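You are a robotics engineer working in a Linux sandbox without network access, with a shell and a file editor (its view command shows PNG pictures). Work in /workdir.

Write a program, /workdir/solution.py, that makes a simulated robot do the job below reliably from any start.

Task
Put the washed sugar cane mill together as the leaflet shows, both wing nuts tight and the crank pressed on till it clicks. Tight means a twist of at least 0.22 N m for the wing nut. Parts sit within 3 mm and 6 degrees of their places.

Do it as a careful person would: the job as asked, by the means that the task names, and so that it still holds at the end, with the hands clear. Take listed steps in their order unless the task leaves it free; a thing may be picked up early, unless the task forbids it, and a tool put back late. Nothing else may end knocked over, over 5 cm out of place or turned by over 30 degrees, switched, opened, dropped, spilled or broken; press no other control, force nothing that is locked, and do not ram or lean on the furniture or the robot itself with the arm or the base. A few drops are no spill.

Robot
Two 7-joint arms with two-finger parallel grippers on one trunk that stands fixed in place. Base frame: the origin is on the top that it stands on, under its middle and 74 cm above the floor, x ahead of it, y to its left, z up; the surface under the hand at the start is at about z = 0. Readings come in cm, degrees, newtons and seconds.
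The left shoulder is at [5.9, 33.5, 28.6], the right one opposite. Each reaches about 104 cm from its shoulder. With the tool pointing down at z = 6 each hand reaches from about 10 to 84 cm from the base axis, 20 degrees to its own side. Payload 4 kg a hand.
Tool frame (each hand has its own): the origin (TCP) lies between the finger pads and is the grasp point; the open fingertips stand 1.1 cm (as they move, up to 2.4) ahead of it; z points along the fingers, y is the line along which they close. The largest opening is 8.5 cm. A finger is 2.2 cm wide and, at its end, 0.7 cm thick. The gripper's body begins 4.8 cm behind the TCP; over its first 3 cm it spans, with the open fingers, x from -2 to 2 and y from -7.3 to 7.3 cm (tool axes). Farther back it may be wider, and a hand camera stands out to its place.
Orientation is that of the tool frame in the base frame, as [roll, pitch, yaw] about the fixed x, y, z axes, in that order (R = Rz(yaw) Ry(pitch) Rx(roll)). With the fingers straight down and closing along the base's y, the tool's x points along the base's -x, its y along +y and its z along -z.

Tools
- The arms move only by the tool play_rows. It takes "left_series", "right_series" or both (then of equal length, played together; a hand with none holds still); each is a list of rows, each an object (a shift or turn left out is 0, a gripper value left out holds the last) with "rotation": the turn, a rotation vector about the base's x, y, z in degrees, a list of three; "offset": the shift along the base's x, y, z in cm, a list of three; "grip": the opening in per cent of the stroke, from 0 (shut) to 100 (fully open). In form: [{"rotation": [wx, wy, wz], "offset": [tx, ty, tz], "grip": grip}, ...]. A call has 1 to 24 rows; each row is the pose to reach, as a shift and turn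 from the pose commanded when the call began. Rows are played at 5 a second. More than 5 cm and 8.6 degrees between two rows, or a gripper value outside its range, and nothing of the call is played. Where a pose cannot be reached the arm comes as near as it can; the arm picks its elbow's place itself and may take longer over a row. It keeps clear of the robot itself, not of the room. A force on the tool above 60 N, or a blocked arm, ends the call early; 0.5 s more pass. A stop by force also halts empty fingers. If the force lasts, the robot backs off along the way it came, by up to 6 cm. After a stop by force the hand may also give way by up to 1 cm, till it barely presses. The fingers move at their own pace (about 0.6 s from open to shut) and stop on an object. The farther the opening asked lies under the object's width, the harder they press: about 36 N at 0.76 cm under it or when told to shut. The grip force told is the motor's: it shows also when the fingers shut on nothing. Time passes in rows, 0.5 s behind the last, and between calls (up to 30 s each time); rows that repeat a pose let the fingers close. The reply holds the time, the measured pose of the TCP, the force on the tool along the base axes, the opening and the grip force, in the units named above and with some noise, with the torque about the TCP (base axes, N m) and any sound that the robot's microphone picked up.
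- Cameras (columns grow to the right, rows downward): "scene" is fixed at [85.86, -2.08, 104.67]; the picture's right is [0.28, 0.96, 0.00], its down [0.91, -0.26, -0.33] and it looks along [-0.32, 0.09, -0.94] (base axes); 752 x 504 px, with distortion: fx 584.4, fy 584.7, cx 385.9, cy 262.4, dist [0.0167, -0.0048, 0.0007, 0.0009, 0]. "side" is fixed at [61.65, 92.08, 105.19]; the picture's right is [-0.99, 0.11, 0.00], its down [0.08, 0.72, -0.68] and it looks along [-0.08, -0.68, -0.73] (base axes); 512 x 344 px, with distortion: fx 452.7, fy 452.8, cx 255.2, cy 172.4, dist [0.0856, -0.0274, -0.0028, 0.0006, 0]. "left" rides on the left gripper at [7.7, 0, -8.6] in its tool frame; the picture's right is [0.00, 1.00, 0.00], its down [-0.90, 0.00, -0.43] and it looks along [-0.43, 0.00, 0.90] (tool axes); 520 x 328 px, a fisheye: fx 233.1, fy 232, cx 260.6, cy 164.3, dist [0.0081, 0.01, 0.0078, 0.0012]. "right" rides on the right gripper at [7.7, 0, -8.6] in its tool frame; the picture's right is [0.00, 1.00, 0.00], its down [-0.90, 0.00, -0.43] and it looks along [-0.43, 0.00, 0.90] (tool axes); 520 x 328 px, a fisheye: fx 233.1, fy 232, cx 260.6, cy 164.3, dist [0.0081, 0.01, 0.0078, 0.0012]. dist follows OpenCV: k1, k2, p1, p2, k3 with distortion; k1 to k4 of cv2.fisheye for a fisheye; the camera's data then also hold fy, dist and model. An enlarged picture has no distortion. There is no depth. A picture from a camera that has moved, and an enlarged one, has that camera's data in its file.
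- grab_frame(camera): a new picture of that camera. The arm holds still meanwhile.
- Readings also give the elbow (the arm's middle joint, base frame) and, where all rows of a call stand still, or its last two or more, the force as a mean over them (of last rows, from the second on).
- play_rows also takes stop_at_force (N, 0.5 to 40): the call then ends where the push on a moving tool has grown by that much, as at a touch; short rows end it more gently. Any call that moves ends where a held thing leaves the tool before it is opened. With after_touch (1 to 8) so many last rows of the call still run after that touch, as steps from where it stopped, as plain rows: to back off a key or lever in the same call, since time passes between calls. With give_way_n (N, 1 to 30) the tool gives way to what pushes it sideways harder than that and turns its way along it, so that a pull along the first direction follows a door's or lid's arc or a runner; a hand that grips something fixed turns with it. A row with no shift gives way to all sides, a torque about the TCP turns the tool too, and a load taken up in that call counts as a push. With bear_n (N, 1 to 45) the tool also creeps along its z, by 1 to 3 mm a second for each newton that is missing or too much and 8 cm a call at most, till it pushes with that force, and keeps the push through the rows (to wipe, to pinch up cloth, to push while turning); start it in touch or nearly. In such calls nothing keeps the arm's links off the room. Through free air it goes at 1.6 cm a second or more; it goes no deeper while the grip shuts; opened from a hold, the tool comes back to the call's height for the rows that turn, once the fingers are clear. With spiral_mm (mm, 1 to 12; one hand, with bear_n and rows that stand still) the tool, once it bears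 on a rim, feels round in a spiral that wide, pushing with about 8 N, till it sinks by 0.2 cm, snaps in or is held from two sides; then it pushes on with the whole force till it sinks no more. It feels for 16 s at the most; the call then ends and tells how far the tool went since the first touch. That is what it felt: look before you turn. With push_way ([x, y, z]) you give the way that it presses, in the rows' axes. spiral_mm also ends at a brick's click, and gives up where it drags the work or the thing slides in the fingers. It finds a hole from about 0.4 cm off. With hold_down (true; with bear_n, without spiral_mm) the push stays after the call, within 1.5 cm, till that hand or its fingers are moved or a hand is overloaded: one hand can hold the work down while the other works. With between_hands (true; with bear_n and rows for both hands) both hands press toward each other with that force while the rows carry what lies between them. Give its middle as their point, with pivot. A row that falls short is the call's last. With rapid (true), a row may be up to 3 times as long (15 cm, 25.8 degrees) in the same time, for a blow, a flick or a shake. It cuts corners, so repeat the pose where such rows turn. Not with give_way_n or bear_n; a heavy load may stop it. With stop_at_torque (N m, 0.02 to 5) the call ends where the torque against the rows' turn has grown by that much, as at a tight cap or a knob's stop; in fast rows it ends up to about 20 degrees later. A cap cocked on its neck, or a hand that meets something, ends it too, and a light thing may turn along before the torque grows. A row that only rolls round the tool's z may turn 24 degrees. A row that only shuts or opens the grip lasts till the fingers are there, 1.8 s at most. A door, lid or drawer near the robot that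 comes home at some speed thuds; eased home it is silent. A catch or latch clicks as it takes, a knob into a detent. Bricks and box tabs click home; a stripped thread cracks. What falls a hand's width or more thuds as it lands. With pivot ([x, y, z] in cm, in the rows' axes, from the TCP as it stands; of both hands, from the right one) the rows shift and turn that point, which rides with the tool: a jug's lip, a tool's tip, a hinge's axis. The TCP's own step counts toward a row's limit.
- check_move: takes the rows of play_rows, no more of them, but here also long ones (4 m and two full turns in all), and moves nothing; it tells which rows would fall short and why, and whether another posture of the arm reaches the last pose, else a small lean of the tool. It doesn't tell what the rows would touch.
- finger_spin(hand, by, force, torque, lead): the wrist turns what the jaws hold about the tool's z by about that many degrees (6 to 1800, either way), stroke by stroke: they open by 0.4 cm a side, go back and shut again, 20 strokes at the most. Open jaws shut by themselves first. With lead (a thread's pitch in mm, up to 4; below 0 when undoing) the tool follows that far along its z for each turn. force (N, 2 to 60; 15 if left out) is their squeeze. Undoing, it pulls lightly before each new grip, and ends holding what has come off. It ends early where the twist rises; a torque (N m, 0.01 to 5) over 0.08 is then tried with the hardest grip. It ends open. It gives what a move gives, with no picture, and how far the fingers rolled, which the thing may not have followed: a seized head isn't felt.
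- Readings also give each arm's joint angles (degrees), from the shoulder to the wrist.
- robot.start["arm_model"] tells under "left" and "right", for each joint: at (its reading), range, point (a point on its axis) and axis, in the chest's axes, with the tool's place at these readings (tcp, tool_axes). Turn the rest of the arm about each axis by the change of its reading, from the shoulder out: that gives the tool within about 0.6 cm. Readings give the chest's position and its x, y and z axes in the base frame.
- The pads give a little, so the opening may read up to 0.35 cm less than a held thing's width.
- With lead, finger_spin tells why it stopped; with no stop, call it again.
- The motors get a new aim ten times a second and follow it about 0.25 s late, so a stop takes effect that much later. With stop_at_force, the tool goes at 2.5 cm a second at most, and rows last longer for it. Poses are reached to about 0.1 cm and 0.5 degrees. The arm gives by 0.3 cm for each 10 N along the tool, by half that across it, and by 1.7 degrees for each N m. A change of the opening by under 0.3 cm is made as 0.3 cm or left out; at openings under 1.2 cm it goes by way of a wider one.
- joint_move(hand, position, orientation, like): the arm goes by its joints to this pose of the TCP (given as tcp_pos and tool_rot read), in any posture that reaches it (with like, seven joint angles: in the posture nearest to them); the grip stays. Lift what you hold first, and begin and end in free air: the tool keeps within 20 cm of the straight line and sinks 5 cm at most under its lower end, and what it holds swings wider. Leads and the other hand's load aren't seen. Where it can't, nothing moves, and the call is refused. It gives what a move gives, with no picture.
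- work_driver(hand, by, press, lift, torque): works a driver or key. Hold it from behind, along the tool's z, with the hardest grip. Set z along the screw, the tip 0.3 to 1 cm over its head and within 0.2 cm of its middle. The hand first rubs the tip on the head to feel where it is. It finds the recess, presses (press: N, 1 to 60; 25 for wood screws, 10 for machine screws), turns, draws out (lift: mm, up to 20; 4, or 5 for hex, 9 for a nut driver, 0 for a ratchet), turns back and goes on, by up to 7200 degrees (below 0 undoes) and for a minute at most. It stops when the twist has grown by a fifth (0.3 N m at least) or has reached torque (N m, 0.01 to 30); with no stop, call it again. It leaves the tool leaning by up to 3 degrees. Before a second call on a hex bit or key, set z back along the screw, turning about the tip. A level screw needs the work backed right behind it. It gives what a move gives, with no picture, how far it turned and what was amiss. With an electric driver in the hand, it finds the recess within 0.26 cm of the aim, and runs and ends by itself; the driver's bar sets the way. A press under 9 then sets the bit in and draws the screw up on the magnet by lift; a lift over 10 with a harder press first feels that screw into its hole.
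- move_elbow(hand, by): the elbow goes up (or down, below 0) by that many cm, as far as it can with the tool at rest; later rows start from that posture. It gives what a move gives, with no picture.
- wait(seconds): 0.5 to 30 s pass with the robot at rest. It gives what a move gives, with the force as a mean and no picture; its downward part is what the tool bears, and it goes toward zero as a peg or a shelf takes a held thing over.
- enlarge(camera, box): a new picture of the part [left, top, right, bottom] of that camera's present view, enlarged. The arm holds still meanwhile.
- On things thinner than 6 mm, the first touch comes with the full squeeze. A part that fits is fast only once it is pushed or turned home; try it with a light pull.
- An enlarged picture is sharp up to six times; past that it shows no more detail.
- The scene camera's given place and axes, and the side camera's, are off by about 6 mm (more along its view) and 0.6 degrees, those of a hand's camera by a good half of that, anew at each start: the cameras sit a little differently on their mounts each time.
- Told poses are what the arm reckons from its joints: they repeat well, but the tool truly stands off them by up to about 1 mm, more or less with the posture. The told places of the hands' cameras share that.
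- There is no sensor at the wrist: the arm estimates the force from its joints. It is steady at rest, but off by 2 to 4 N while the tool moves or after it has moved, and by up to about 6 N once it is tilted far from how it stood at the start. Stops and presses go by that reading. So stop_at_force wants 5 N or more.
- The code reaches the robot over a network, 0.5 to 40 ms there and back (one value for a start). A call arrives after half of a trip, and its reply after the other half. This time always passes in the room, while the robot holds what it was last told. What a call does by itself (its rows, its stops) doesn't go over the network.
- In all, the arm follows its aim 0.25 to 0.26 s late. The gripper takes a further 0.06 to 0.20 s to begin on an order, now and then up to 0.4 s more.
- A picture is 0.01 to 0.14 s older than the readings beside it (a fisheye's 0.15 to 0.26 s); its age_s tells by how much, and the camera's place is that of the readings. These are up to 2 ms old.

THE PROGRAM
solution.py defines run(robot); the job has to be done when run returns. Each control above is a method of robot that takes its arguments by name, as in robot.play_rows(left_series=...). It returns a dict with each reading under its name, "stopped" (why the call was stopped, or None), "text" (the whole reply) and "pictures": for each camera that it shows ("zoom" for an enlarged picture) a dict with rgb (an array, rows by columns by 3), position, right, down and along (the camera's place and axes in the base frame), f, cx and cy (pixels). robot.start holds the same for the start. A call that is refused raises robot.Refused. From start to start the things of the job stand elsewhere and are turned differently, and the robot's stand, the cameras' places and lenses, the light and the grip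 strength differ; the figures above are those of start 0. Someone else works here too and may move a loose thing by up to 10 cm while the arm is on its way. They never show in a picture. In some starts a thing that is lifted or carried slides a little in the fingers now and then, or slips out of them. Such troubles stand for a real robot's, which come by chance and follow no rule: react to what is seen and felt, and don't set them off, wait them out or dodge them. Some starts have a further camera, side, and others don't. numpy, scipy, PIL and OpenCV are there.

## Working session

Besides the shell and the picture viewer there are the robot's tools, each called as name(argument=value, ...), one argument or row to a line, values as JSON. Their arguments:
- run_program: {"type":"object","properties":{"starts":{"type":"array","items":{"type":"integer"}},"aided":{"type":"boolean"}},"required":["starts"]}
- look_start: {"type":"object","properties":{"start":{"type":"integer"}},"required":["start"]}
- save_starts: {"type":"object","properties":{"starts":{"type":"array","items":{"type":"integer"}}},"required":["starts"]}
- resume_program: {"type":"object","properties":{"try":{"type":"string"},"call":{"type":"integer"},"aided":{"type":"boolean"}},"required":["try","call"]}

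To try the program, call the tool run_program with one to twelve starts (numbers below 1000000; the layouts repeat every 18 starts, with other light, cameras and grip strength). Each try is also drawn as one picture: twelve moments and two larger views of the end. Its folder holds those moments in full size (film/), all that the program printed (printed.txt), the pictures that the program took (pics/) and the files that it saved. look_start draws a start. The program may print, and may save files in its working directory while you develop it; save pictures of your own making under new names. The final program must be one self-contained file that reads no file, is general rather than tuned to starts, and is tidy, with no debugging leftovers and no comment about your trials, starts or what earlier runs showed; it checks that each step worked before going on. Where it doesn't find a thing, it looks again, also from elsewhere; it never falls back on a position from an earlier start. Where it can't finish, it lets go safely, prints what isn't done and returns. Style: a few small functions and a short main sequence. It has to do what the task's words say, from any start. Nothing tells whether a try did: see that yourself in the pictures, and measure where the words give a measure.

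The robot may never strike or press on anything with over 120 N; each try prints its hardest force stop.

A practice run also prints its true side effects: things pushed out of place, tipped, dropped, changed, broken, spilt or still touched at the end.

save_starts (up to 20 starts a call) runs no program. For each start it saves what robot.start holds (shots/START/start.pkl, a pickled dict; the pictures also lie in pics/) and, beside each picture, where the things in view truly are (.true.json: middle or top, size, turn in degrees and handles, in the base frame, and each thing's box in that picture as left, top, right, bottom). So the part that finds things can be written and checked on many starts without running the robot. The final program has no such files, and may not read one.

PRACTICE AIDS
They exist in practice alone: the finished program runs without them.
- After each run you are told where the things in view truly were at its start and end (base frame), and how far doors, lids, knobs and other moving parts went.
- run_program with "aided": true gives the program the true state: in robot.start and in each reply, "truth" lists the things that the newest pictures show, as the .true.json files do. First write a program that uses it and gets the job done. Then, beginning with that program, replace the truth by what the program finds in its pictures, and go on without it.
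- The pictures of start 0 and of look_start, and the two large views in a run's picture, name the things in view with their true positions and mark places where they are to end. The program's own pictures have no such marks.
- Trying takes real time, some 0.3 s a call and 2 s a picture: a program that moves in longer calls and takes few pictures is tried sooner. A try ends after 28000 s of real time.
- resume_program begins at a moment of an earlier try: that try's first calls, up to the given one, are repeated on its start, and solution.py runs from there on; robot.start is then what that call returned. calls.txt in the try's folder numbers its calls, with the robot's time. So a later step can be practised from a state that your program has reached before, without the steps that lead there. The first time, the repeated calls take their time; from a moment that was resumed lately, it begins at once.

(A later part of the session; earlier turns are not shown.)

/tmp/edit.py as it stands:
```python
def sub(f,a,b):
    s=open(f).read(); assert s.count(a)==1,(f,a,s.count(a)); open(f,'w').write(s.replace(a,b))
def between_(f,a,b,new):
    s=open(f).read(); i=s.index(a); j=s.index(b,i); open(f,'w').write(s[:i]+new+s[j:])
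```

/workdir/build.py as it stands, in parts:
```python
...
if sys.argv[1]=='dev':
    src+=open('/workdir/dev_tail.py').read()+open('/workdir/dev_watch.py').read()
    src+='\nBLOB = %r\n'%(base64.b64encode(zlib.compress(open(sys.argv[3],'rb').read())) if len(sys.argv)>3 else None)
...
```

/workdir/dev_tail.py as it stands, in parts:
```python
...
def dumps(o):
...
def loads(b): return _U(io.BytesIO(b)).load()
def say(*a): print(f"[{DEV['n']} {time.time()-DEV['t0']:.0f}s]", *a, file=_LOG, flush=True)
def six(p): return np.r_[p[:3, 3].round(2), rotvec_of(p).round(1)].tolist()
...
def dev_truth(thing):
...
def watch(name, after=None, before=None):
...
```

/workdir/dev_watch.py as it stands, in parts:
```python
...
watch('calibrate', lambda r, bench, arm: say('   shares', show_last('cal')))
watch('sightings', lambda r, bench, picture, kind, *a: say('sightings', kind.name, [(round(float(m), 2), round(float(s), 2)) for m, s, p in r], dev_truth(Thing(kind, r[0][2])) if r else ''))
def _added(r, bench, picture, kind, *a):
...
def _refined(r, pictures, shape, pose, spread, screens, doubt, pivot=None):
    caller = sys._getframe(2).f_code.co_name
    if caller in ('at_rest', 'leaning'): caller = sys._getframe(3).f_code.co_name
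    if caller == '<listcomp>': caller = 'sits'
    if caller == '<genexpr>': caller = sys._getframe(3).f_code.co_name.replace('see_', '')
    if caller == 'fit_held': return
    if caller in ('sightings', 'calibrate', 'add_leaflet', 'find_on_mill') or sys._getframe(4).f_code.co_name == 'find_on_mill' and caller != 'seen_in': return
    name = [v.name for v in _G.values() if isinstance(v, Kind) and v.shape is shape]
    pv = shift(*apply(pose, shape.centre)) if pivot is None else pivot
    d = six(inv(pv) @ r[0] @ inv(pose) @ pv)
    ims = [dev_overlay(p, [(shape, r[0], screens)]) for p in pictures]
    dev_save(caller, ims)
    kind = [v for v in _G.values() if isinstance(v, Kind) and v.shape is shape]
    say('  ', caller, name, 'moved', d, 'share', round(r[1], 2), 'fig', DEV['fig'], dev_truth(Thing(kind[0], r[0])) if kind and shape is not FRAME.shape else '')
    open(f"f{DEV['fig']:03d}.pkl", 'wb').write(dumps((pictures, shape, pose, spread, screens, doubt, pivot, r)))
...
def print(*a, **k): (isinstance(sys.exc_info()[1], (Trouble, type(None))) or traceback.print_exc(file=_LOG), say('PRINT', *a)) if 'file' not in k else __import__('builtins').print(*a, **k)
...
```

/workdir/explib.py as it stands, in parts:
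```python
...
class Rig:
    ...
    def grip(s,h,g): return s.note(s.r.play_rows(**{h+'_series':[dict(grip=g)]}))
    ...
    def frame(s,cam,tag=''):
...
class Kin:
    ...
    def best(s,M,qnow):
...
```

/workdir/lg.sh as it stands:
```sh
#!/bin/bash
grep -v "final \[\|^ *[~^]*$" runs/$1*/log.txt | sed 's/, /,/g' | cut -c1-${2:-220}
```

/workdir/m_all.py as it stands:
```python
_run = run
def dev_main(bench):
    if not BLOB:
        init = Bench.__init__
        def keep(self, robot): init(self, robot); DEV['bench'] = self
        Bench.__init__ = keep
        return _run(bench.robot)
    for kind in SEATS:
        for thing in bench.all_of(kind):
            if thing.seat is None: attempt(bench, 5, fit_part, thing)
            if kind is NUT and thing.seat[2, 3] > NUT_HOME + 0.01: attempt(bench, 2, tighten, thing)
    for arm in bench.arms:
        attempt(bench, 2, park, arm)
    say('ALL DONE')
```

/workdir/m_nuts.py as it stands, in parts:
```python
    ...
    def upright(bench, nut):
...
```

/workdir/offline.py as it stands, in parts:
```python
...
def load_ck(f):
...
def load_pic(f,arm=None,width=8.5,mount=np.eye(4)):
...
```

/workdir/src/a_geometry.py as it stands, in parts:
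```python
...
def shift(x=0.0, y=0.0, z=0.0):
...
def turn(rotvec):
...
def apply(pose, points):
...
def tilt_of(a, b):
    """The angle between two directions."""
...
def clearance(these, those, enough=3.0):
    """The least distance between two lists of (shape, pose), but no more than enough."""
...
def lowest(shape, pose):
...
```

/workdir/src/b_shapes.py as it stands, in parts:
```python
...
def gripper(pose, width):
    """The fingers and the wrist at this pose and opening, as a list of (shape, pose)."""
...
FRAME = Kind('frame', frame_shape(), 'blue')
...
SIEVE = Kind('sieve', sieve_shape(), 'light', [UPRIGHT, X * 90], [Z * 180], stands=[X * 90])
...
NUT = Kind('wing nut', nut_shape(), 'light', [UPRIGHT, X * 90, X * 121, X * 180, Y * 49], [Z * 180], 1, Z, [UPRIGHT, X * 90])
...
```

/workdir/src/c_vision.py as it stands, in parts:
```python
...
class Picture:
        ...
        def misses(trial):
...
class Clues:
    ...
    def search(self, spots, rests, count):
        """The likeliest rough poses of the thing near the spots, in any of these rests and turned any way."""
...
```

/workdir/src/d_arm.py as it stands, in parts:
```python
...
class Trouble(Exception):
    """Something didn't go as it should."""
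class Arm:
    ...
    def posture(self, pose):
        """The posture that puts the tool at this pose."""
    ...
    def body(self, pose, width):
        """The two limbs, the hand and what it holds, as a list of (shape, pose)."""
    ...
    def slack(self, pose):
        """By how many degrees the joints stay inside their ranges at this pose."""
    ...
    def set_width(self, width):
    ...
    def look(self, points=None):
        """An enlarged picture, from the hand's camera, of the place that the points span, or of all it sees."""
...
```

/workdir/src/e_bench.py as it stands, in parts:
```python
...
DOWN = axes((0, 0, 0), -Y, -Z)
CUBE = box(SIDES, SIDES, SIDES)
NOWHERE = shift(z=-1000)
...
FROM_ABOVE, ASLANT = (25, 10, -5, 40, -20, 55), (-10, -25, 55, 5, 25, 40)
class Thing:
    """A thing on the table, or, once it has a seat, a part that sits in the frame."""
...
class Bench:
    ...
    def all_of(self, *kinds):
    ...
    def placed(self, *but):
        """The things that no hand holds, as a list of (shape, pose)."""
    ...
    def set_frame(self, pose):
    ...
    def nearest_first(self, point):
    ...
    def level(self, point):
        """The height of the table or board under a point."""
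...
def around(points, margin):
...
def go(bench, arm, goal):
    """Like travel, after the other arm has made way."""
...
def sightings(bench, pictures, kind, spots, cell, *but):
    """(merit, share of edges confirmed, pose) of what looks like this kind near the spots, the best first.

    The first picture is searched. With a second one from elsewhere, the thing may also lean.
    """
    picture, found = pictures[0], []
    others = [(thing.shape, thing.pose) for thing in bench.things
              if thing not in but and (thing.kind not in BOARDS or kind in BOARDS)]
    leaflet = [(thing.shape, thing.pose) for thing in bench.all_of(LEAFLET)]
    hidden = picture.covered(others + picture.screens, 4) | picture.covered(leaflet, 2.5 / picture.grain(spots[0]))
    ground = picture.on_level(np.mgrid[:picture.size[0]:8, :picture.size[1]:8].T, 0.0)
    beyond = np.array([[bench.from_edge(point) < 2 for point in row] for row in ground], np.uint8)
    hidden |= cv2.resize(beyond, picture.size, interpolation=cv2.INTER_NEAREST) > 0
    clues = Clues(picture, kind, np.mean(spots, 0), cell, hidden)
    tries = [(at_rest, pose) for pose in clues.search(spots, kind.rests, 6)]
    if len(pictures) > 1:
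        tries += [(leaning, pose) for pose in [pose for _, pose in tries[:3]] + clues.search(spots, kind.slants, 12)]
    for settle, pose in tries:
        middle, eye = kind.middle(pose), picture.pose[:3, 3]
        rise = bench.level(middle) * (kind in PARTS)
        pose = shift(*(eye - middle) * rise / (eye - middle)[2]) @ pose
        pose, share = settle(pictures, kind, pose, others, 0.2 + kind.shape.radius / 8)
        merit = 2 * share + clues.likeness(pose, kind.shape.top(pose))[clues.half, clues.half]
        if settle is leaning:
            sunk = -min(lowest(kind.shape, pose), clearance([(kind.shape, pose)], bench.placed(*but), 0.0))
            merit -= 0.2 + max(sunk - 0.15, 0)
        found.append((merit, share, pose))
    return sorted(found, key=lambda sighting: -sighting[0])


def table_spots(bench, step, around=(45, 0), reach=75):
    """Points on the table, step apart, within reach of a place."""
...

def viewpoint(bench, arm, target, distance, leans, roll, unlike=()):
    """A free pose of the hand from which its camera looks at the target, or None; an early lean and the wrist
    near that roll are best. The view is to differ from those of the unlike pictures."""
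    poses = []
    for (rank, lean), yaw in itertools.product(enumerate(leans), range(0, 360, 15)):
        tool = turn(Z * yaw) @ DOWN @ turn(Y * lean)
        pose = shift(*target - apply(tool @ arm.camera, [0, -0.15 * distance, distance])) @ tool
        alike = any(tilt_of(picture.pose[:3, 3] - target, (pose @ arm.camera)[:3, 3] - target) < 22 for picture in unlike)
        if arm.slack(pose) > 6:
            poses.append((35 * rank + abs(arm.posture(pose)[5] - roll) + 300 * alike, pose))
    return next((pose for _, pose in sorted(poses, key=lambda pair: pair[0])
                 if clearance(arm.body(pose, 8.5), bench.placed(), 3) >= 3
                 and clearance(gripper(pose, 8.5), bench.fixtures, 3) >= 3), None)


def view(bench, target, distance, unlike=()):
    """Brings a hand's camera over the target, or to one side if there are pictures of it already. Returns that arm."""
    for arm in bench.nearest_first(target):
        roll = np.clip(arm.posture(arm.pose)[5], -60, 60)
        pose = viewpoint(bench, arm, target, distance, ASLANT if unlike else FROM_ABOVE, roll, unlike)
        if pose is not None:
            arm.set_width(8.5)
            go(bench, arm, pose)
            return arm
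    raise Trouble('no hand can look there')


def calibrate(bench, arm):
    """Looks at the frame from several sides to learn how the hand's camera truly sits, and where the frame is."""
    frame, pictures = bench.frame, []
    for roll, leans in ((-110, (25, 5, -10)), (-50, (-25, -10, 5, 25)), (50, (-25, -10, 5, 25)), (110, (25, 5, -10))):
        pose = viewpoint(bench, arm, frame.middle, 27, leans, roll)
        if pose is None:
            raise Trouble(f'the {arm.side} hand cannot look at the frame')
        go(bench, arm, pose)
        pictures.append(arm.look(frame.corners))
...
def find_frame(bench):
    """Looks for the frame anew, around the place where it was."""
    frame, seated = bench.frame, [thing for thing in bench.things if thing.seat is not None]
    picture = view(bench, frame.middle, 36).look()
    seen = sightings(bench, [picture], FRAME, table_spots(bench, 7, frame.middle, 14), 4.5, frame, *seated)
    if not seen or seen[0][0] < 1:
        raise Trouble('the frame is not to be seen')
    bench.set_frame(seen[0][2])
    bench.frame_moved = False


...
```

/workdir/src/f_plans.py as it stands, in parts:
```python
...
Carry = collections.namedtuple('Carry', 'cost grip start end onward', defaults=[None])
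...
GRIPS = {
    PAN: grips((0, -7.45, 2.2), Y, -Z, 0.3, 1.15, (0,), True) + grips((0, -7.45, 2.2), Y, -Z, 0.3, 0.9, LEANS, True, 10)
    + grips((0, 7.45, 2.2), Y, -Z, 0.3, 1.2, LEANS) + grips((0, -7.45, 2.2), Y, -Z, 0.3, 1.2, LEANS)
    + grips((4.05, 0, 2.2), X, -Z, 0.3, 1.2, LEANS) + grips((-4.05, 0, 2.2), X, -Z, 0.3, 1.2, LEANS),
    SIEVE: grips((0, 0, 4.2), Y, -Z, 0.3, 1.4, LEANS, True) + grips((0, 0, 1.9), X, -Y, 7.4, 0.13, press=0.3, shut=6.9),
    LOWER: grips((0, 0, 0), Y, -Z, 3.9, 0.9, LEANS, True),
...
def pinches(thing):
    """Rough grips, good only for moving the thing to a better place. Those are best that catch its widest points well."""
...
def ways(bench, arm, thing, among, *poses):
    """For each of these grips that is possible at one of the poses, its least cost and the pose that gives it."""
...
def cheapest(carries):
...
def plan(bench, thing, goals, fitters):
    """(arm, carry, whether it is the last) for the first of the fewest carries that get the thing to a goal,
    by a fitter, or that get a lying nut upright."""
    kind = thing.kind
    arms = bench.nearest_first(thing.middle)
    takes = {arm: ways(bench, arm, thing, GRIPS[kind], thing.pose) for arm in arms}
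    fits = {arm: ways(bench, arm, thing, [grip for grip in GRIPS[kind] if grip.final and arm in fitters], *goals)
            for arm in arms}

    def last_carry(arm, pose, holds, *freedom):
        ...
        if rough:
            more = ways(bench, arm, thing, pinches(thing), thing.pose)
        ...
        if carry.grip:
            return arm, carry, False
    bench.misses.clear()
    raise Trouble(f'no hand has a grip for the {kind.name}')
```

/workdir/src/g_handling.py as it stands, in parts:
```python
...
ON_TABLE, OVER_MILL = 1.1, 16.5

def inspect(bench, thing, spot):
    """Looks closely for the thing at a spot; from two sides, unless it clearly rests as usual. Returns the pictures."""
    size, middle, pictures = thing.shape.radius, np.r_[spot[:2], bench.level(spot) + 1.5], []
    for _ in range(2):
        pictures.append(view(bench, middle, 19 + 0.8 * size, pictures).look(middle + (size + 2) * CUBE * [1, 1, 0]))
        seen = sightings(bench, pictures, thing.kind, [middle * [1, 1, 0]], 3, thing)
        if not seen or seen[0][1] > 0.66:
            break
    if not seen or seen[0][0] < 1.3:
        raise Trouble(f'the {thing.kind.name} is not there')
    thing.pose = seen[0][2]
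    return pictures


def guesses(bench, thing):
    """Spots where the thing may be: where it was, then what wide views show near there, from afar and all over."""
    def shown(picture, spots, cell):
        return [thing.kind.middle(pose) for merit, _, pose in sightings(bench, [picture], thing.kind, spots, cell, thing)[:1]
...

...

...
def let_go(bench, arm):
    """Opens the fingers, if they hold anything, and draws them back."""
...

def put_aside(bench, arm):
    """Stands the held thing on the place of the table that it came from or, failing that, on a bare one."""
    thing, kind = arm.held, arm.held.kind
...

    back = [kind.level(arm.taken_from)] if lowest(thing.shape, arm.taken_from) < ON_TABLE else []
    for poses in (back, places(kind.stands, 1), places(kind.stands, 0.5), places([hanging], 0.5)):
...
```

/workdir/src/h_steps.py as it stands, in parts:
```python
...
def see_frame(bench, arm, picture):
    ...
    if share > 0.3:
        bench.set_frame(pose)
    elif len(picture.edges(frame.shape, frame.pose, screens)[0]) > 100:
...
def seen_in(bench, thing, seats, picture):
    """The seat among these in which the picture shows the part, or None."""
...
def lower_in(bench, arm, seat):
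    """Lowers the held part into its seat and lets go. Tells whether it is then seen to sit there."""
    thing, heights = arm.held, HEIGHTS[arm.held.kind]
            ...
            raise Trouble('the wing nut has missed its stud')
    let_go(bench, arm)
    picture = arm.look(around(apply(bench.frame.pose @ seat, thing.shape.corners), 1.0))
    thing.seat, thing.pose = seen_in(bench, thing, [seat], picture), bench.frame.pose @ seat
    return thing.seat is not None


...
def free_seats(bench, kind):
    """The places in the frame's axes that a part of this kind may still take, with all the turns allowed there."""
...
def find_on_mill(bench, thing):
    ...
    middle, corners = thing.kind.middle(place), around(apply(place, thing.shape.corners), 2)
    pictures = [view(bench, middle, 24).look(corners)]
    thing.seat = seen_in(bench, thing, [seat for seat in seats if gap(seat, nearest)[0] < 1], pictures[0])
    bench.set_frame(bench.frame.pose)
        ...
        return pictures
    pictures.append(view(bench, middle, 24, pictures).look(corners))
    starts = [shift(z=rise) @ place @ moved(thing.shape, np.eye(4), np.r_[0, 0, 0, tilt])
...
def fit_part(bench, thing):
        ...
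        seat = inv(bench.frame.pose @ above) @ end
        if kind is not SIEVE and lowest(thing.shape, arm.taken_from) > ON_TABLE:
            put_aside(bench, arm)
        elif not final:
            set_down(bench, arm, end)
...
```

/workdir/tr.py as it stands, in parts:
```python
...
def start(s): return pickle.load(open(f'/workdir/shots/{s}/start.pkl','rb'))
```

View /tmp/a.png

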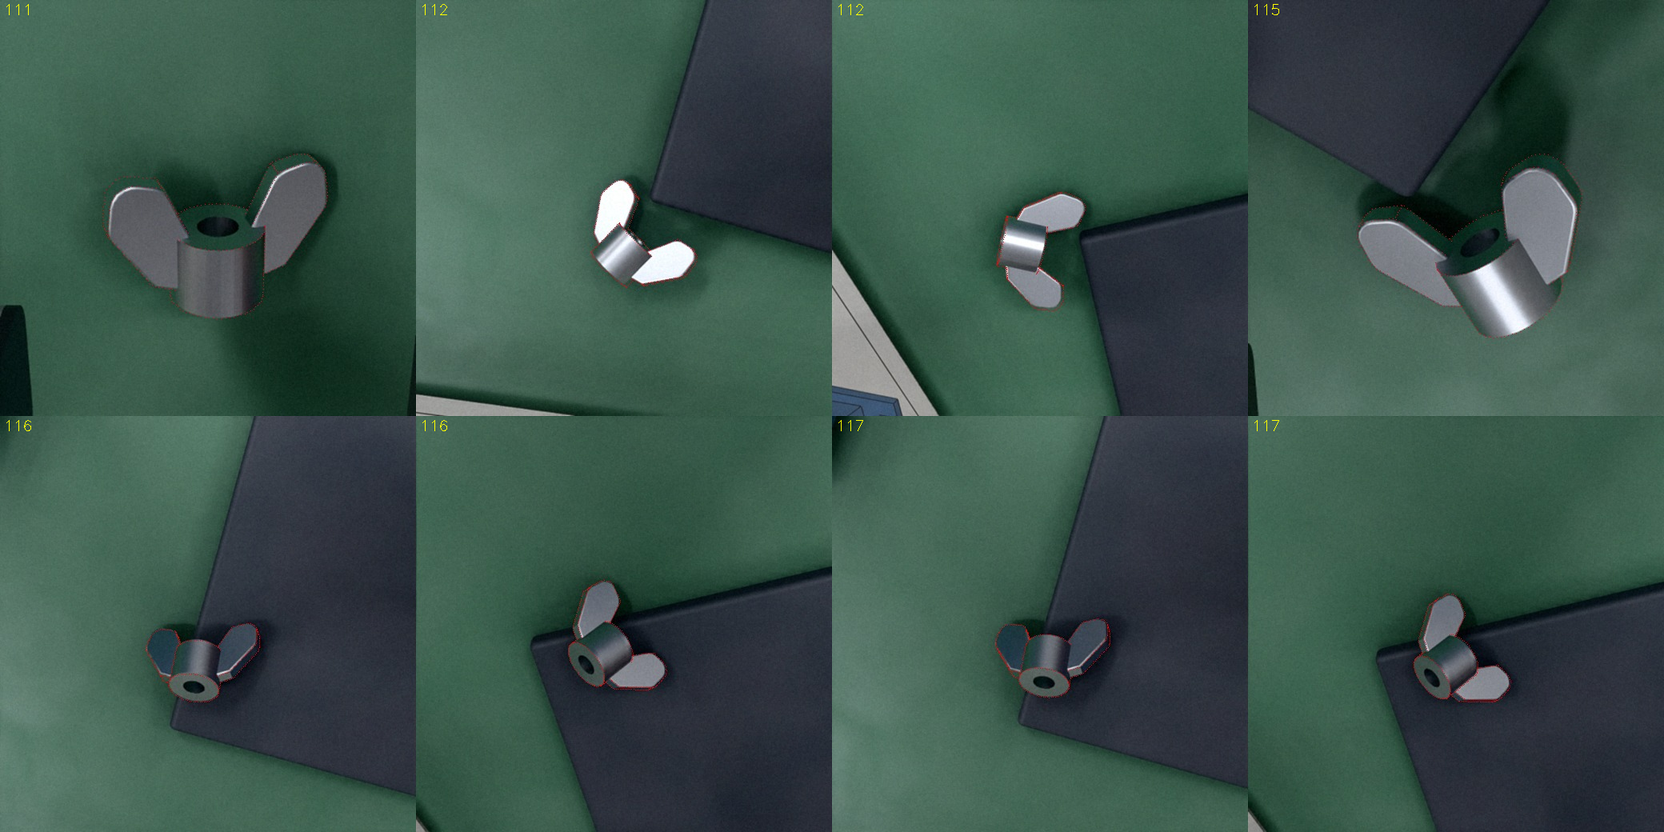

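```bash
cd /workdir; cat > /tmp/t.py <<'E'
import glob,re,collections
C=collections.Counter(); ex=collections.defaultdict(list)
for f in sorted(glob.glob('runs/03[4-9]*/log.txt')+glob.glob('runs/0[45]*/log.txt')):
    L=open(f,errors='ignore').read().split('\n')
    idx=[k for k,l in enumerate(L) if re.search(r'\] plan ',l)]
    for a,b in zip(idx,idx[1:]+[len(L)]):
        m=re.search(r'plan (.*) (left|right) grip (\d+) final (\w+)',L[a])
        seg=L[a:b]; P=[l.split('PRINT')[1].strip() for l in seg if 'PRINT fit_part' in l]
        key=(m[1],'tip' if m[3]=='99' else 'g'+m[3] if m[4]=='False' else 'final')
        C[key,'n']+=1
        if P: 
            C[key,P[0].split(': ')[1].replace(m[1],'X')]+=1; ex[key].append(f[5:-8]+':'+L[a].split()[0])
keys=sorted({k for k,_ in C})
for k in keys: print(k,{w:n for (kk,w),n in C.items() if kk==k}, ex[k] if k[0]=='wing nut' and k[1]!='final' else '')
E
python3 /tmp/t.py | cut -c1-600
```

```text
('bearing block', 'final') {'n': 104, 'the X has left the fingers': 13, 'no hand has a grip for the X': 2, 'the X does not go in': 5, 'the X has moved': 2, 'the X is not between the fingers': 2, 'the X sits askew in the fingers': 6} 
('bearing block', 'g12') {'n': 2} 
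('bearing block', 'g13') {'n': 2, 'the X has left the fingers': 1} 
('bearing block', 'g15') {'n': 6, 'the X has left the fingers': 1, 'the X has moved': 1} 
('bearing block', 'g19') {'n': 1} 
('bearing block', 'g2') {'n': 1} 
('bearing block', 'g20') {'n': 1} 
('bearing block', 'g4') {'n': 3, 'the X has left the fingers': 1} 
('crank', 'final') {'n': 46, 'the X does not click on': 6, 'no hand can hold the mill': 1, 'the X has left the fingers': 4, 'the X has moved': 2, 'the X is not between the fingers': 1} 
('crank', 'g18') {'n': 1, 'the X has moved': 1} 
('crank', 'g19') {'n': 2} 
('crank', 'g26') {'n': 1} 
('drive roller', 'final') {'n': 44, 'the X is not to be seen': 1, 'the X has left the fingers': 3, 'the X has moved': 3} 
('drive roller', 'g10') {'n': 3, 'something is in the way': 3} 
('juice pan', 'final') {'n': 46, 'the X has left the fingers': 4, 'something is in the way': 2} 
('juice pan', 'g33') {'n': 1} 
('lower roller', 'final') {'n': 45, 'the X has left the fingers': 2, 'the X has moved': 4} 
('sieve', 'final') {'n': 50, 'the X has left the fingers': 8, 'the X does not go in': 2, 'no hand has a grip for the lower roller': 1} 
('sieve', 'g10') {'n': 23, 'the X is not between the fingers': 2, 'the right arm was stopped on its way': 3, 'the X does not come to sit in its place': 1} 
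('sieve', 'g12') {'n': 1, 'the X has left the fingers': 1} 
('top plate', 'final') {'n': 71, 'the X has left the fingers': 8, 'the wing nut is not to be seen': 1, 'the right arm was stopped on its way': 1, 'the X does not go in': 10} 
('top plate', 'g10') {'n': 1, 'the X is not to be seen': 1} 
('wing nut', 'final') {'n': 84, 'the X has left the fingers': 7, 'the X is not to be seen': 1} 
('wing nut', 'g12') {'n': 24, 'the X has left the fingers': 3, 'the X is not between the fingers': 2, 'something is in the way': 1} ['041_start83:[635', '041_start83:[649', '041_start83:[664', '051_start127:[463', '052_start125:[502', '052_start134:[426']
('wing nut', 'g14') {'n': 55, 'the X does not come to sit in its place': 5, 'the X is not between the fingers': 3} ['034_start59:[615', '034_start59:[775', '034_start59:[935', '034_start59:[1126', '034_start59:[1286', '034_start63:[646', '037_start66:[551', '037_start66:[567']
('wing nut', 'g2') {'n': 51, 'the X has left the fingers': 9, 'the X does not come to sit in its place': 1, 'the right arm was stopped on its way': 4, 'something is in the way': 1, 'the X is not between the fingers': 1} ['034_start54:[771', '034_start54:[950', '034_start59:[439', '034_start59:[956', '034_start59:[1446', '034_start63:[687', '034_start63:[800', '034_start63:[836', '037_start67:[395', '037_start71:[366', '037_start71:[401', '037_start71:[436', '037_start71:[469', '037_start71:[501', '037_start72:[543', '041_start83:[597']
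('wing nut', 'g3') {'n': 18, 'the X has left the fingers': 1} ['051_start125:[564']
('wing nut', 'g4') {'n': 15, 'the X has left the fingers': 1} ['034_start57:[393']
('wing nut', 'g5') {'n': 10, 'the X has left the fingers': 1} ['037_start66:[520']
('wing nut', 'g6') {'n': 2} []
('wing nut', 'g7') {'n': 5} []
('wing nut', 'g9') {'n': 4, 'the X has left the fingers': 1} ['037_start72:[306']
('wing nut', 'tip') {'n': 71, 'the X has left the fingers': 5} ['051_start122:[377', '051_start129:[344', '052_start125:[469', '052_start128:[649', '052_start134:[470']
```

```bash
cd /workdir; for x in 051_start122:377 051_start129:344 052_start128:649 052_start134:470; do r=${x%:*}; n=${x#*:}; echo == $r; ./lg.sh $r 200 | awk -F'[][ ]' -v a=$n '$2>=a && $2<=a+32' | grep -a -v -E "genexpr|move_elbow"; done; grep -a -c "grip 99" runs/0[345]*/log.txt | grep -v ":0" | awk -F'[/_:]' '{c[$2]+=$NF} END {for (k in c) print k,c[k]}' | sort
```

```text
== 051_start122
[377 800s] sightings wing nut [(2.49,0.68),(1.96,0.5),(1.74,0.41),(1.51,0.3),(1.45,0.32),(0.92,0.15)] err [-0.04,0.01,0.03] yaw -95.5/-95.0 tilt 90.4/90 (call 377)
[377 803s] plan wing nut left grip 99 final True pick [23.0,44.0,101.0,-0.0,35.0,-152.0] put [-2.0,77.0,53.0,37.0,99.0,-148.0] [51.94,50.53,0.36]
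[388 813s]    grasp ['wing nut'] moved [-0.07,0.01,-0.11,-0.9,0.1,0.5] share 0.71 fig 88 err [0.03,-0.03,-0.02] yaw -94.8/-95.0 tilt 89.6/90 (call 388)
[391 816s]    shut to 3.52 [-0.2,0.0,5.8]
[392 817s]     play_rows stopped in row 9 (left hand): the held thing left the tool; the commanded pose is now the measured one
[392 817s] PRINT fit_part: the wing nut has left the fingers
[398 828s] sightings wing nut [(2.67,0.77),(1.46,0.36),(1.39,0.34),(1.26,0.28),(0.99,0.21),(0.84,0.17)] err [0.02,-0.07,0.02] yaw -135.7/-136.0 tilt 90.3/90 (call 398)
[398 834s] plan wing nut left grip 99 final True pick [23.0,45.0,99.0,-0.0,36.0,-111.0] put [-2.0,77.0,54.0,37.0,99.0,-148.0] [51.85,50.46,0.35]
[403 841s]    grasp ['wing nut'] moved [-0.06,0.01,-0.1,0.4,-0.2,-0.1] share 0.78 fig 92 err [0.05,-0.13,-0.06] yaw -135.5/-136.0 tilt 90.4/90 (call 403)
[406 843s]    shut to 3.52 [-2.3,0.1,7.3]
[407 845s] let go at [43.71,-24.22,0.4,14.1,31.0,91.8] z 0.39 force [-4.1,-1.9,4.2]
[409 846s] stood up [40.19,-25.72,2.67,14.1,31.0,91.8] F [-5.1,-1.2,4.1] T [-0.63,-0.84,-0.33] w 4.8 roll -144.0 elbow 6.1 608.6
== 051_start129
[344 709s] sightings wing nut [(2.74,0.8),(2.73,0.81),(1.71,0.38),(1.58,0.33),(1.35,0.27),(0.96,0.25)] err [-0.03,-0.06,0.03] yaw -59.2/-61.0 tilt 89.6/90 (call 344)
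[344 717s] plan wing nut left grip 99 final True pick [-27.0,40.0,111.0,-1.0,29.0,123.0] put [-4.0,75.0,60.0,-30.0,100.0,156.0] [45.29,14.95,0.33]
[352 727s]    grasp ['wing nut'] moved [-0.06,-0.01,-0.09,0.2,0.9,-0.3] share 0.76 fig 89 err [0.0,0.02,-0.04] yaw -59.9/-61.0 tilt 90.4/90 (call 352)
[355 729s]    shut to 3.53 [-2.5,0.4,6.1]
[356 731s]     play_rows stopped in row 12 (left hand): the held thing left the tool; the commanded pose is now the measured one
[356 731s] PRINT fit_part: the wing nut has left the fingers
[363 742s] sightings wing nut [(2.46,0.79),(1.67,0.43),(1.59,0.47),(1.44,0.35),(1.42,0.31),(1.31,0.36)] err [-0.03,-0.08,0.04] yaw -129.8/-130.0 tilt 0.5/0 (call 363)
[363 748s] plan wing nut left grip 0 final True pick [-23.0,39.0,108.0,-1.0,33.0,-73.0] put [-45.0,49.0,53.0,0.0,77.0,1.0] [50.01,-11.5,14.44]
[371 758s]    grasp ['wing nut'] moved [-0.01,-0.02,-0.04,-0.3,0.2,-0.4] share 0.69 fig 93 err [-0.03,-0.09,-0.04] yaw -130.2/-130.0 tilt 1.2/0 (call 371)
[374 760s]    shut to 0.4 [-0.9,0.2,0.8]
[376 761s]    held wing nut moved [-0.0,0.1,-0.0] [-0.01,-0.01,0.0] fig 94 toolerr [-0.11,-0.01,0.02] bias -0.07 err [-0.06,-0.08,-0.02] yaw 50.1/-130.0 tilt 1.0/1 (call 376)
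== 052_start128
[649 811s] sightings wing nut [(2.54,0.72),(2.49,0.69),(2.45,0.67),(2.37,0.73),(2.36,0.72),(2.36,0.73),(2.35,0.72),(2.35,0.72),(2.35,0.72),(2.35,0.73),(2.35,0.73),(2.35,0.73),(2.34,0.72),(2.34,0.72),(
[649 812s] plan wing nut left grip 99 final True pick [-28.0,41.0,108.0,2.0,31.0,90.0] put [-1.0,72.0,65.0,-34.0,94.0,153.0] [46.5,14.62,0.37]
[655 818s]    grasp ['wing nut'] moved [-0.07,0.01,-0.12,0.6,-0.3,0.2] share 0.84 fig 157 err [0.08,-0.01,-0.1] yaw -29.3/-30.0 tilt 90.6/90 (call 655)
[658 820s]    shut to 3.53 [1.0,-0.2,0.5]
[662 825s]     play_rows stopped in row 3 (left hand): the held thing left the tool; the commanded pose is now the measured one
[662 825s] PRINT fit_part: the wing nut has left the fingers
[668 829s] sightings wing nut [(2.42,0.77),(2.02,0.6),(1.52,0.5),(1.41,0.44),(1.07,0.28),(1.05,0.28)] err [0.04,-0.08,0.0] yaw -88.5/-89.0 tilt 0.7/0 (call 668)
[668 830s] plan wing nut left grip 0 final True pick [-25.0,40.0,105.0,1.0,34.0,63.0] put [-48.0,43.0,66.0,0.0,71.0,4.0] [45.49,-10.15,14.41]
[673 833s]    grasp ['wing nut'] moved [-0.0,0.03,-0.05,-0.3,-0.1,0.4] share 0.71 fig 161 err [0.02,-0.04,-0.11] yaw -87.8/-89.0 tilt 0.9/0 (call 673)
[676 836s]    shut to 0.4 [-0.1,0.0,-0.4]
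[678 837s]    held wing nut moved [-0.0,-0.0,-0.0] [0.03,-0.02,-0.0] fig 162 toolerr [-0.0,-0.09,0.11] bias -0.0 err [-0.04,0.03,-0.11] yaw -87.8/-89.0 tilt 0.8/0 (call 675)
[679 838s] taken wing nut width 0.4 force 38.8 [2.1,-1.1,-0.6] in hand [0.03,-0.02,-0.0,-0.0,-0.0,-0.0]
== 052_start134
[470 613s] sightings wing nut [(2.45,0.69),(2.45,0.69),(2.04,0.53),(1.72,0.37),(1.61,0.34),(0.87,0.23)] err [0.1,0.01,0.06] yaw 28.3/29.0 tilt 89.3/90 (call 470)
[470 614s] plan wing nut left grip 99 final True pick [24.0,40.0,109.0,-1.0,31.0,87.0] put [53.0,69.0,74.0,-38.0,88.0,155.0] [44.98,52.14,1.16]
[477 618s]    grasp ['wing nut'] moved [-0.07,-0.01,-0.1,1.1,0.5,-0.6] share 0.78 fig 104 err [-0.05,0.02,-0.02] yaw 29.2/29.0 tilt 89.5/90 (call 477)
[480 620s]    shut to 3.52 [0.3,2.2,5.8]
[481 622s] ELBOW left 16.9 g [43.0,49.0,97.0,-31.0,57.0,146.0] [18.0,66.0,51.0]
[483 623s]     play_rows stopped in row 4 (left hand): the held thing left the tool; the commanded pose is now the measured one
[483 623s] PRINT fit_part: the wing nut has left the fingers
[490 627s] sightings wing nut [(1.18,0.22),(0.85,0.18),(0.8,0.16),(0.79,0.16),(0.7,0.19),(0.63,0.18)] err [0.43,-0.45,0.6] yaw 22.5/-32.0 tilt 49.0/90 (call 490)
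[495 639s] sightings wing nut [(1.17,0.22),(0.9,0.35),(0.82,0.18),(0.81,0.15),(0.75,0.18),(0.69,0.17),(0.66,0.15),(0.65,0.16),(0.64,0.2),(0.6,0.14),(0.56,0.2),(0.52,0.19),(0.51,0.21),(0.49,0.22),(0.47
[500 645s] sightings wing nut [(2.7,0.8),(2.39,0.74),(2.32,0.69),(2.32,0.71),(2.0,0.57),(1.79,0.54)] err [-0.0,0.06,0.05] yaw 150.3/-32.0 tilt 89.7/90 (call 500)
039 26
040 10
041 2
043 1
049 1
051 19
052 12
```

```bash
cd /workdir; cat > /tmp/t.py <<'E'
import glob,re,collections
out=[]
for f in sorted(glob.glob('runs/0[2-5]*/log.txt')):
    L=open(f,errors='ignore').read().split('\n')
    for k,l in enumerate(L):
        if 'has left the fingers' in l:
            n=int(l[1:].split()[0])
            prev=[x for x in L[:k] if 'shut to' in x]
            if not prev: continue
            s=int(prev[-1][1:].split()[0]); seg=L[L.index(prev[-1]):k]
            pl=[x for x in L[:k] if '] plan ' in x]
            out.append((n-s,f[5:-8],n,l.split('the ')[1][:14],'taken' if any('taken' in x for x in seg) else 'lift','overmill' if any('see_frame' in x for x in seg) else '',re.search(r'grip \d+ final \w+',pl[-1])[0] if pl else '',[re.search(r'row \d+',x)[0] for x in seg if 'held thing left' in x]))
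c=collections.Counter((o[4],o[5]) for o in out); print(c)
for o in out:
    if o[4]=='taken': print(*o)
E
python3 /tmp/t.py | cut -c1-200
```

```text
Traceback (most recent call last):
  File "/tmp/t.py", line 7, in <module>
    n=int(l[1:].split()[0])
ValueError: invalid literal for int() with base 10: 'raise'
```

```bash
cd /workdir; sed -i "s/if 'has left the fingers' in l:/if 'has left the fingers' in l and l.startswith('['):/" /tmp/t.py; python3 /tmp/t.py | cut -c1-200
```

```text
Counter({('taken', ''): 65, ('lift', ''): 24, ('taken', 'overmill'): 6, ('lift', 'overmill'): 1})
3 029_start37 640 crank has left taken  grip 20 final False ['row 17']
5 030_start44 500 wing nut has l taken  grip 3 final False ['row 9']
2 030_start44 676 crank has left taken  grip 21 final False ['row 13']
13 030_start47 551 wing nut has l taken overmill grip 3 final True []
4 031_start50 281 top plate has  taken  grip 2 final True ['row 3']
4 031_start50 326 top plate has  taken  grip 2 final True ['row 5']
7 032_start58 543 wing nut has l taken  grip 3 final True ['row 3']
6 032_start63 332 wing nut has l taken  grip 3 final True ['row 10']
4 032_start64 132 sieve has left taken  grip 0 final True ['row 5']
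6 034_start54 121 sieve has left taken  grip 0 final True []
2 034_start54 186 sieve has left taken  grip 12 final False ['row 13']
6 034_start54 207 lower roller h taken  grip 1 final True []
4 034_start54 285 bearing block  taken  grip 0 final True ['row 3']
6 034_start54 305 bearing block  taken  grip 0 final True []
2 034_start54 375 bearing block  taken  grip 15 final False ['row 4']
4 034_start54 647 top plate has  taken  grip 0 final True ['row 4']
6 034_start54 695 top plate has  taken  grip 0 final True []
4 034_start54 783 wing nut has l taken  grip 2 final False []
4 034_start54 962 wing nut has l taken  grip 2 final False []
6 034_start55 199 bearing block  taken  grip 0 final True []
10 034_start55 227 bearing block  taken overmill grip 0 final True []
6 034_start55 393 drive roller h taken  grip 1 final True []
6 034_start55 479 top plate has  taken  grip 0 final True []
10 034_start55 817 crank has left taken overmill grip 0 final True []
6 034_start57 86 juice pan has  taken  grip 5 final True []
6 034_start57 295 drive roller h taken  grip 1 final True []
4 034_start57 408 wing nut has l taken  grip 4 final False []
7 034_start58 287 top plate has  taken  grip 2 final True []
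6 034_start58 336 wing nut has l taken  grip 0 final True []
4 034_start58 475 wing nut has l taken  grip 0 final True ['row 4']
6 034_start58 534 crank has left taken  grip 0 final True []
6 034_start59 90 juice pan has  taken  grip 0 final True []
10 034_start59 303 bearing block  taken overmill grip 0 final True []
6 034_start59 362 top plate has  taken  grip 1 final True []
4 034_start59 452 wing nut has l taken  grip 2 final False []
4 034_start59 969 wing nut has l taken  grip 2 final False []
6 034_start63 85 juice pan has  taken  grip 1 final True []
10 034_start63 116 sieve has left taken overmill grip 0 final True []
6 034_start63 290 lower roller h taken  grip 1 final True []
13 034_start63 380 bearing block  taken overmill grip 1 final True []
6 034_start63 489 drive roller h taken  grip 1 final True []
4 034_start63 699 wing nut has l taken  grip 2 final False []
2 034_start63 810 wing nut has l taken  grip 2 final False ['row 8']
4 034_start63 849 wing nut has l taken  grip 2 final False []
7 034_start63 925 crank has left taken  grip 0 final True []
2 035_start54 160 sieve has left taken   ['row 12']
2 036_start54 160 sieve has left taken   ['row 4']
2 037_start66 533 wing nut has l taken  grip 5 final False ['row 5']
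4 037_start67 407 wing nut has l taken  grip 2 final False ['row 5']
4 037_start70 218 bearing block  taken  grip 0 final True ['row 4']
2 039_start67 148 wing nut has l taken  grip 4 final False ['row 7']
2 039_start72 84 wing nut has l taken  grip 7 final False ['row 17']
2 039_start72 187 wing nut has l taken  grip 2 final False ['row 1']
6 040_start75 299 top plate has  taken  grip 0 final True ['row 6']
4 040_start81 201 bearing block  taken  grip 0 final True ['row 4']
4 040_start83 95 juice pan has  taken  grip 1 final True ['row 4']
4 040_start83 178 sieve has left taken  grip 0 final True ['row 7']
5 040_start83 221 sieve has left taken  grip 10 final False ['row 1']
5 040_start83 349 sieve has left taken  grip 10 final False ['row 1']
5 040_start83 631 sieve has left taken  grip 10 final False ['row 2']
4 041_start83 177 sieve has left taken  grip 0 final True ['row 7']
2 041_start83 612 wing nut has l taken  grip 2 final False ['row 5']
5 042_start75 298 top plate has  taken  grip 0 final True ['row 4']
4 051_start123 244 bearing block  taken  grip 0 final True ['row 4']
4 051_start125 581 wing nut has l taken  grip 3 final False ['row 18']
4 051_start130 344 top plate has  taken  grip 0 final True ['row 4']
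2 052_start125 515 wing nut has l taken  grip 12 final False ['row 5']
4 052_start128 142 sieve has left taken  grip 0 final True ['row 5']
4 052_start128 817 crank has left taken  grip 0 final True ['row 5']
4 052_start134 245 bearing block  taken  grip 0 final True ['row 7']
2 052_start134 273 bearing block  taken  grip 13 final False ['row 7']
```

```bash
cd /workdir; cat > /tmp/e1.py <<'E'
exec(open('/tmp/edit.py').read())
# directions instead of pictures
f='/workdir/src/e_bench.py'
between_(f,'def viewpoint(','def calibrate(','''def viewpoint(bench, arm, target, distance, leans, roll, unlike=()):
    """A free pose of the hand from which its camera looks at the target, or None; an early lean and the wrist
    near that roll are best. Seen from the target, the camera is to stand well off the directions in unlike."""
    poses = []
    for (rank, lean), yaw in itertools.product(enumerate(leans), range(0, 360, 15)):
        tool = turn(Z * yaw) @ DOWN @ turn(Y * lean)
        pose = shift(*target - apply(tool @ arm.camera, [0, -0.15 * distance, distance])) @ tool
        alike = any(tilt_of(direction, (pose @ arm.camera)[:3, 3] - target) < 22 for direction in unlike)
        if arm.slack(pose) > 6:
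            poses.append((35 * rank + abs(arm.posture(pose)[5] - roll) + 300 * alike, pose))
    return next((pose for _, pose in sorted(poses, key=lambda pair: pair[0])
                 if clearance(arm.body(pose, 8.5), bench.placed(), 3) >= 3
                 and clearance(gripper(pose, 8.5), bench.fixtures, 3) >= 3), None)


def view(bench, target, distance, pictures=(), unlike=()):
    """Brings a hand's camera over the target or, away from earlier pictures and unlike, aside. Returns that arm."""
    unlike = [*unlike, *(picture.pose[:3, 3] - target for picture in pictures)]
    for arm in bench.nearest_first(target):
        roll = np.clip(arm.posture(arm.pose)[5], -60, 60)
        pose = viewpoint(bench, arm, target, distance, ASLANT if unlike else FROM_ABOVE, roll, unlike)
        if pose is not None:
            arm.set_width(8.5)
            go(bench, arm, pose)
            return arm
    raise Trouble('no hand can look there')


def edge_on(kind, pose):
    """The directions from which a standing sieve shows its edge alone, and so hides how high its ends are."""
    standing = kind is SIEVE and abs(pose[2, 1]) < 0.7
    return [(pose @ turn(Y * angle))[:3, 0] for angle in range(0, 360, 10) if standing]


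''')
f='/workdir/src/g_handling.py'
between_(f,'def inspect(','def guesses(','''def inspect(bench, thing, spot):
    """Looks closely for the thing at a spot; from two sides, unless it clearly rests as usual. Returns the pictures."""
    size, middle, pictures, blind = thing.shape.radius, np.r_[spot[:2], bench.level(spot) + 1.5], [], []
    for _ in range(2):
        arm = view(bench, middle, 19 + 0.8 * size, pictures, blind)
        pictures.append(arm.look(middle + (size + 2) * CUBE * [1, 1, 0]))
        merit, share, pose = best_sighting(bench, pictures, thing.kind, [middle * [1, 1, 0]], 3, thing)
        blind = edge_on(thing.kind, pose)
        if pose is NOWHERE or share > 0.66 and not blind:
            break
    if merit < 1.3 and share < 0.6:
        raise Trouble(f'the {thing.kind.name} is not there')
    thing.pose = pose
    return pictures


''')
E
grep -n "sightings(" src/*.py
```

```text
src/e_bench.py:159:def sightings(bench, pictures, kind, spots, cell, *but):
src/e_bench.py:198:    merit, _, pose = (*sightings(bench, [picture], kind, table_spots(bench, 16), 10), (0, 0, NOWHERE))[0]
src/e_bench.py:285:    seen = sightings(bench, [picture], FRAME, table_spots(bench, 7, frame.middle, 14), 4.5, frame, *seated)
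src/g_handling.py:11:        seen = sightings(bench, pictures, thing.kind, [middle * [1, 1, 0]], 3, thing)
src/g_handling.py:23:        return [thing.kind.middle(pose) for merit, _, pose in sightings(bench, [picture], thing.kind, spots, cell, thing)[:1]
```

```bash
cd /workdir; cat >> /tmp/e1.py <<'E'
f='/workdir/src/e_bench.py'
sub(f,'''def sightings(bench, pictures, kind, spots, cell, *but):
    """(merit, share of edges confirmed, pose) of what looks like this kind near the spots, the best first.
''','''def sighting(bench, pictures, kind, spots, cell, *but):
    """(merit, share of edges confirmed, pose) of what looks most like this kind near the spots.
''')
sub(f,"picture, found = pictures[0], []","picture, found = pictures[0], [(0, 0, NOWHERE)]")
sub(f,"    return sorted(found, key=lambda sighting: -sighting[0])","    return max(found, key=lambda result: result[0])")
sub(f,"(*sightings(bench, [picture], kind, table_spots(bench, 16), 10), (0, 0, NOWHERE))[0]","sighting(bench, [picture], kind, table_spots(bench, 16), 10)")
sub(f,'''    seen = sightings(bench, [picture], FRAME, table_spots(bench, 7, frame.middle, 14), 4.5, frame, *seated)
    if not seen or seen[0][0] < 1:''','''    merit, _, pose = sighting(bench, [picture], FRAME, table_spots(bench, 7, frame.middle, 14), 4.5, frame, *seated)
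    if merit < 1:''')
sub(f,"bench.set_frame(seen[0][2])","bench.set_frame(pose)")
f='/workdir/src/g_handling.py'
sub(f,'best_sighting(','sighting(')
sub(f,'''        return [thing.kind.middle(pose) for merit, _, pose in sightings(bench, [picture], thing.kind, spots, cell, thing)[:1]
                if merit > 1.0]
''','''        merit, _, pose = sighting(bench, [picture], thing.kind, spots, cell, thing)
        return [thing.kind.middle(pose)] if merit > 1.0 else []
''')
sub(f,'''def put_aside(bench, arm):
    """Stands the held thing on the place of the table that it came from or, failing that, on a bare one."""''','''def put_aside(bench, arm, elsewhere=False):
    """Stands the held thing on the place of the table that it came from or else on a bare one."""''')
sub(f,"if lowest(thing.shape, arm.taken_from) < ON_TABLE else []","if lowest(thing.shape, arm.taken_from) < ON_TABLE and not elsewhere else []")
f='/workdir/src/h_steps.py'
sub(f,'''    let_go(bench, arm)
    picture = arm.look(around(apply(bench.frame.pose @ seat, thing.shape.corners), 1.0))
    thing.seat, thing.pose = seen_in(bench, thing, [seat], picture), bench.frame.pose @ seat
''','''    let_go(bench, arm)
    thing.pose = bench.frame.pose @ seat
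    if thing.kind is not SIEVE:
        thing.seat = seen_in(bench, thing, [seat], arm.look(around(thing.corners, 1.0)))
''')
sub(f,'''    """Lowers the held part into its seat and lets go. Tells whether it is then seen to sit there."""''','''    """Lowers the held part into its seat and lets go. Tells whether it is then seen to sit there; a sieve needs
    a look from aside for that."""''')
sub(f,'''    pictures = [view(bench, middle, 24).look(corners)]
''','''    blind = edge_on(thing.kind, place)
    pictures = [view(bench, middle, 24, [], blind).look(corners)]
''')
sub(f,"view(bench, middle, 24, pictures).look","view(bench, middle, 24, pictures, blind).look")
sub(f,'''        if kind is not SIEVE and lowest(thing.shape, arm.taken_from) > ON_TABLE:
            put_aside(bench, arm)
''','''        if carry.end is NOWHERE or kind is not SIEVE and lowest(thing.shape, arm.taken_from) > ON_TABLE:
            put_aside(bench, arm, elsewhere=True)
''')
f='/workdir/src/f_plans.py'
sub(f,'''            return arm, carry, False
    bench.misses.clear()
''','''            return arm, carry, False
    for arm in arms:
        carry = cheapest(Carry(cost, grip, pose, NOWHERE) for grip, (cost, pose) in takes[arm].items())
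        if carry.grip:
            return arm, carry, False
    bench.misses.clear()
''')
sub(f,'''by a fitter, or that get a lying nut upright."""''','''by a fitter, or that get a lying nut upright. Failing that, the carry ends nowhere: any bare place will do."""''')
sub('/workdir/dev_watch.py',"watch('sightings', lambda r, bench, picture, kind, *a: say('sightings', kind.name, [(round(float(m), 2), round(float(s), 2)) for m, s, p in r], dev_truth(Thing(kind, r[0][2])) if r else ''))","watch('sighting', lambda r, bench, pictures, kind, *a: say('sighting', kind.name, len(pictures), (round(float(r[0]), 2), round(float(r[1]), 2)), dev_truth(Thing(kind, r[2])) if r[2] is not NOWHERE else ''))")
sub('/workdir/dev_watch.py',"caller in ('sightings',","caller in ('sighting',")
E
python3 /tmp/e1.py; cat > /tmp/t.py <<'E'
exec(open('/workdir/offline.py').read())
run='runs/052_start125'
b=load_ck(glob.glob(run+'/ck_*plate.pkl')[0])
fs=sorted(glob.glob(run+'/pics/*_zoom.png'),key=lambda f:int(f.split('/')[-1].split('_')[0]))
print([f.split('/')[-1] for f in fs if 585<int(f.split('/')[-1].split('_')[0])<612])
nut=b.all_of(NUT)[0]; print([six(t.pose) for t in b.all_of(NUT)])
pics=[load_pic(f,b.right,mount=b.right.mount) for f in fs if int(f.split('/')[-1].split('_')[0]) in (601,606)]
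r=sighting(b,pics,NUT,[np.array([50.2,-20.3,0])],3,nut); print(r[:2],six(r[2]))
nut.pose=r[2]
pickle.dump(nut.pose,open('/tmp/nutpose.pkl','wb'))
P=pinches(nut); print(len(P))
for arm in b.arms:
    print(arm.side,len(ways(b,arm,nut,GRIPS[NUT],nut.pose)),len(ways(b,arm,nut,P,nut.pose)))
t=time.time()
goals=[b.frame.pose@shift(z=0)@s for s in free_seats(b,NUT)]
arm,c,fin=plan(b,nut,goals,b.arms); print(arm.side,c.cost,c.grip.width,six(c.start@c.grip.pose),six(c.end),time.time()-t)
E
python3 /tmp/t.py
```

```text
['589_zoom.png', '592_zoom.png', '593_zoom.png', '594_zoom.png', '595_zoom.png', '596_zoom.png', '597_zoom.png', '598_zoom.png', '599_zoom.png', '600_zoom.png', '605_zoom.png', '610_zoom.png']
[[29.98, 32.62, 1.57, 90.1, 6.9, 6.0], [23.51, 25.36, 1.57, 70.8, 67.3, 67.1]]Traceback (most recent call last):
  File "/tmp/t.py", line 8, in <module>
    r=sighting(b,pics,NUT,[np.array([50.2,-20.3,0])],3,nut); print(r[:2],six(r[2]))
  File "<string>", line 1035, in sighting
IndexError: list index out of range
```

```bash
cd /workdir; sed -i 's/(601,606)/(605,610)/' /tmp/t.py; python3 /tmp/t.py
```

```text
['589_zoom.png', '592_zoom.png', '593_zoom.png', '594_zoom.png', '595_zoom.png', '596_zoom.png', '597_zoom.png', '598_zoom.png', '599_zoom.png', '600_zoom.png', '605_zoom.png', '610_zoom.png']
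[[29.98, 32.62, 1.57, 90.1, 6.9, 6.0], [23.51, 25.36, 1.57, 70.8, 67.3, 67.1]]
(np.float64(1.3219896291432625), np.float64(0.7609948145716312)) [49.83, -20.87, 2.2, -136.5, 21.6, -30.9]
360
left 0 60
right 0 84
right 180.99147597068102 1.9294620629628736 [51.0, -20.45, 3.65, 177.5, 8.6, -23.4] [0.0, 0.0, -1000.0, 0.0, 0.0, 0.0] 28.983447551727295
```

```bash
cd /workdir; cat build.py; sed -n '513,521p' runs/052_start125/calls.txt; cat > /tmp/t.py <<'E'
exec(open('/workdir/offline.py').read())
b,start,n=loads(open(glob.glob('runs/052_start125/ck_*plate.pkl')[0],'rb').read())
b.all_of(NUT)[0].pose=pickle.load(open('/tmp/nutpose.pkl','rb'))
open('/tmp/ck125.pkl','wb').write(dumps((b,start,520)))
b,start,n=loads(open(glob.glob('runs/052_start128/ck_*sieve.pkl')[0],'rb').read())
b.all_of(SIEVE)[0].seat=None
open('/tmp/ck128.pkl','wb').write(dumps((b,start,192)))
b,start,n=loads(open(glob.glob('runs/052_start128/ck_*pan.pkl')[0],'rb').read())
b.all_of(SIEVE)[0].pose=shift(-3,3,0)@b.all_of(SIEVE)[0].pose
open('/tmp/ck128b.pkl','wb').write(dumps((b,start,158)))
E
python3 /tmp/t.py; python3 build.py dev m_all.py /tmp/ck125.pkl
```

```text
"""build.py final | build.py dev MAIN.py [checkpoint.pkl]"""
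import glob,sys,base64,zlib
src='\n\n'.join(open(f).read().rstrip('\n')+'\n' for f in sorted(glob.glob('/workdir/src/[a-z]_*.py')))
if sys.argv[1]=='dev':
    src+=open('/workdir/dev_tail.py').read()+open('/workdir/dev_watch.py').read()
    src+='\nBLOB = %r\n'%(base64.b64encode(zlib.compress(open(sys.argv[3],'rb').read())) if len(sys.argv)>3 else None)
    src+=open(sys.argv[2]).read()
    src+='''
def run(robot):
    robot = DEV['robot'] = Proxy(robot)
    bench = restore(robot, BLOB) if BLOB else Bench(robot)
    DEV['bench'] = bench
    try: dev_main(bench)
    except Exception as e: traceback.print_exc(file=_LOG); print(repr(e)); 'last' in DEV and say(show_last('crash'))
    checkpoint(DEV['bench'], 'end'); say('cpu', time.process_time())
'''
open('/workdir/solution.py','w').write(src); compile(src,'solution.py','exec'); print(len(src.split('\n')),'lines')
513 794.0 s play_rows
514 795.1 s play_rows
515 796.8 s play_rows
516 798.1 s play_rows
517 799.4 s play_rows
518 800.1 s play_rows
519 801.1 s wait
520 801.1 s enlarge
521 802.9 s play_rows
2132 lines
```

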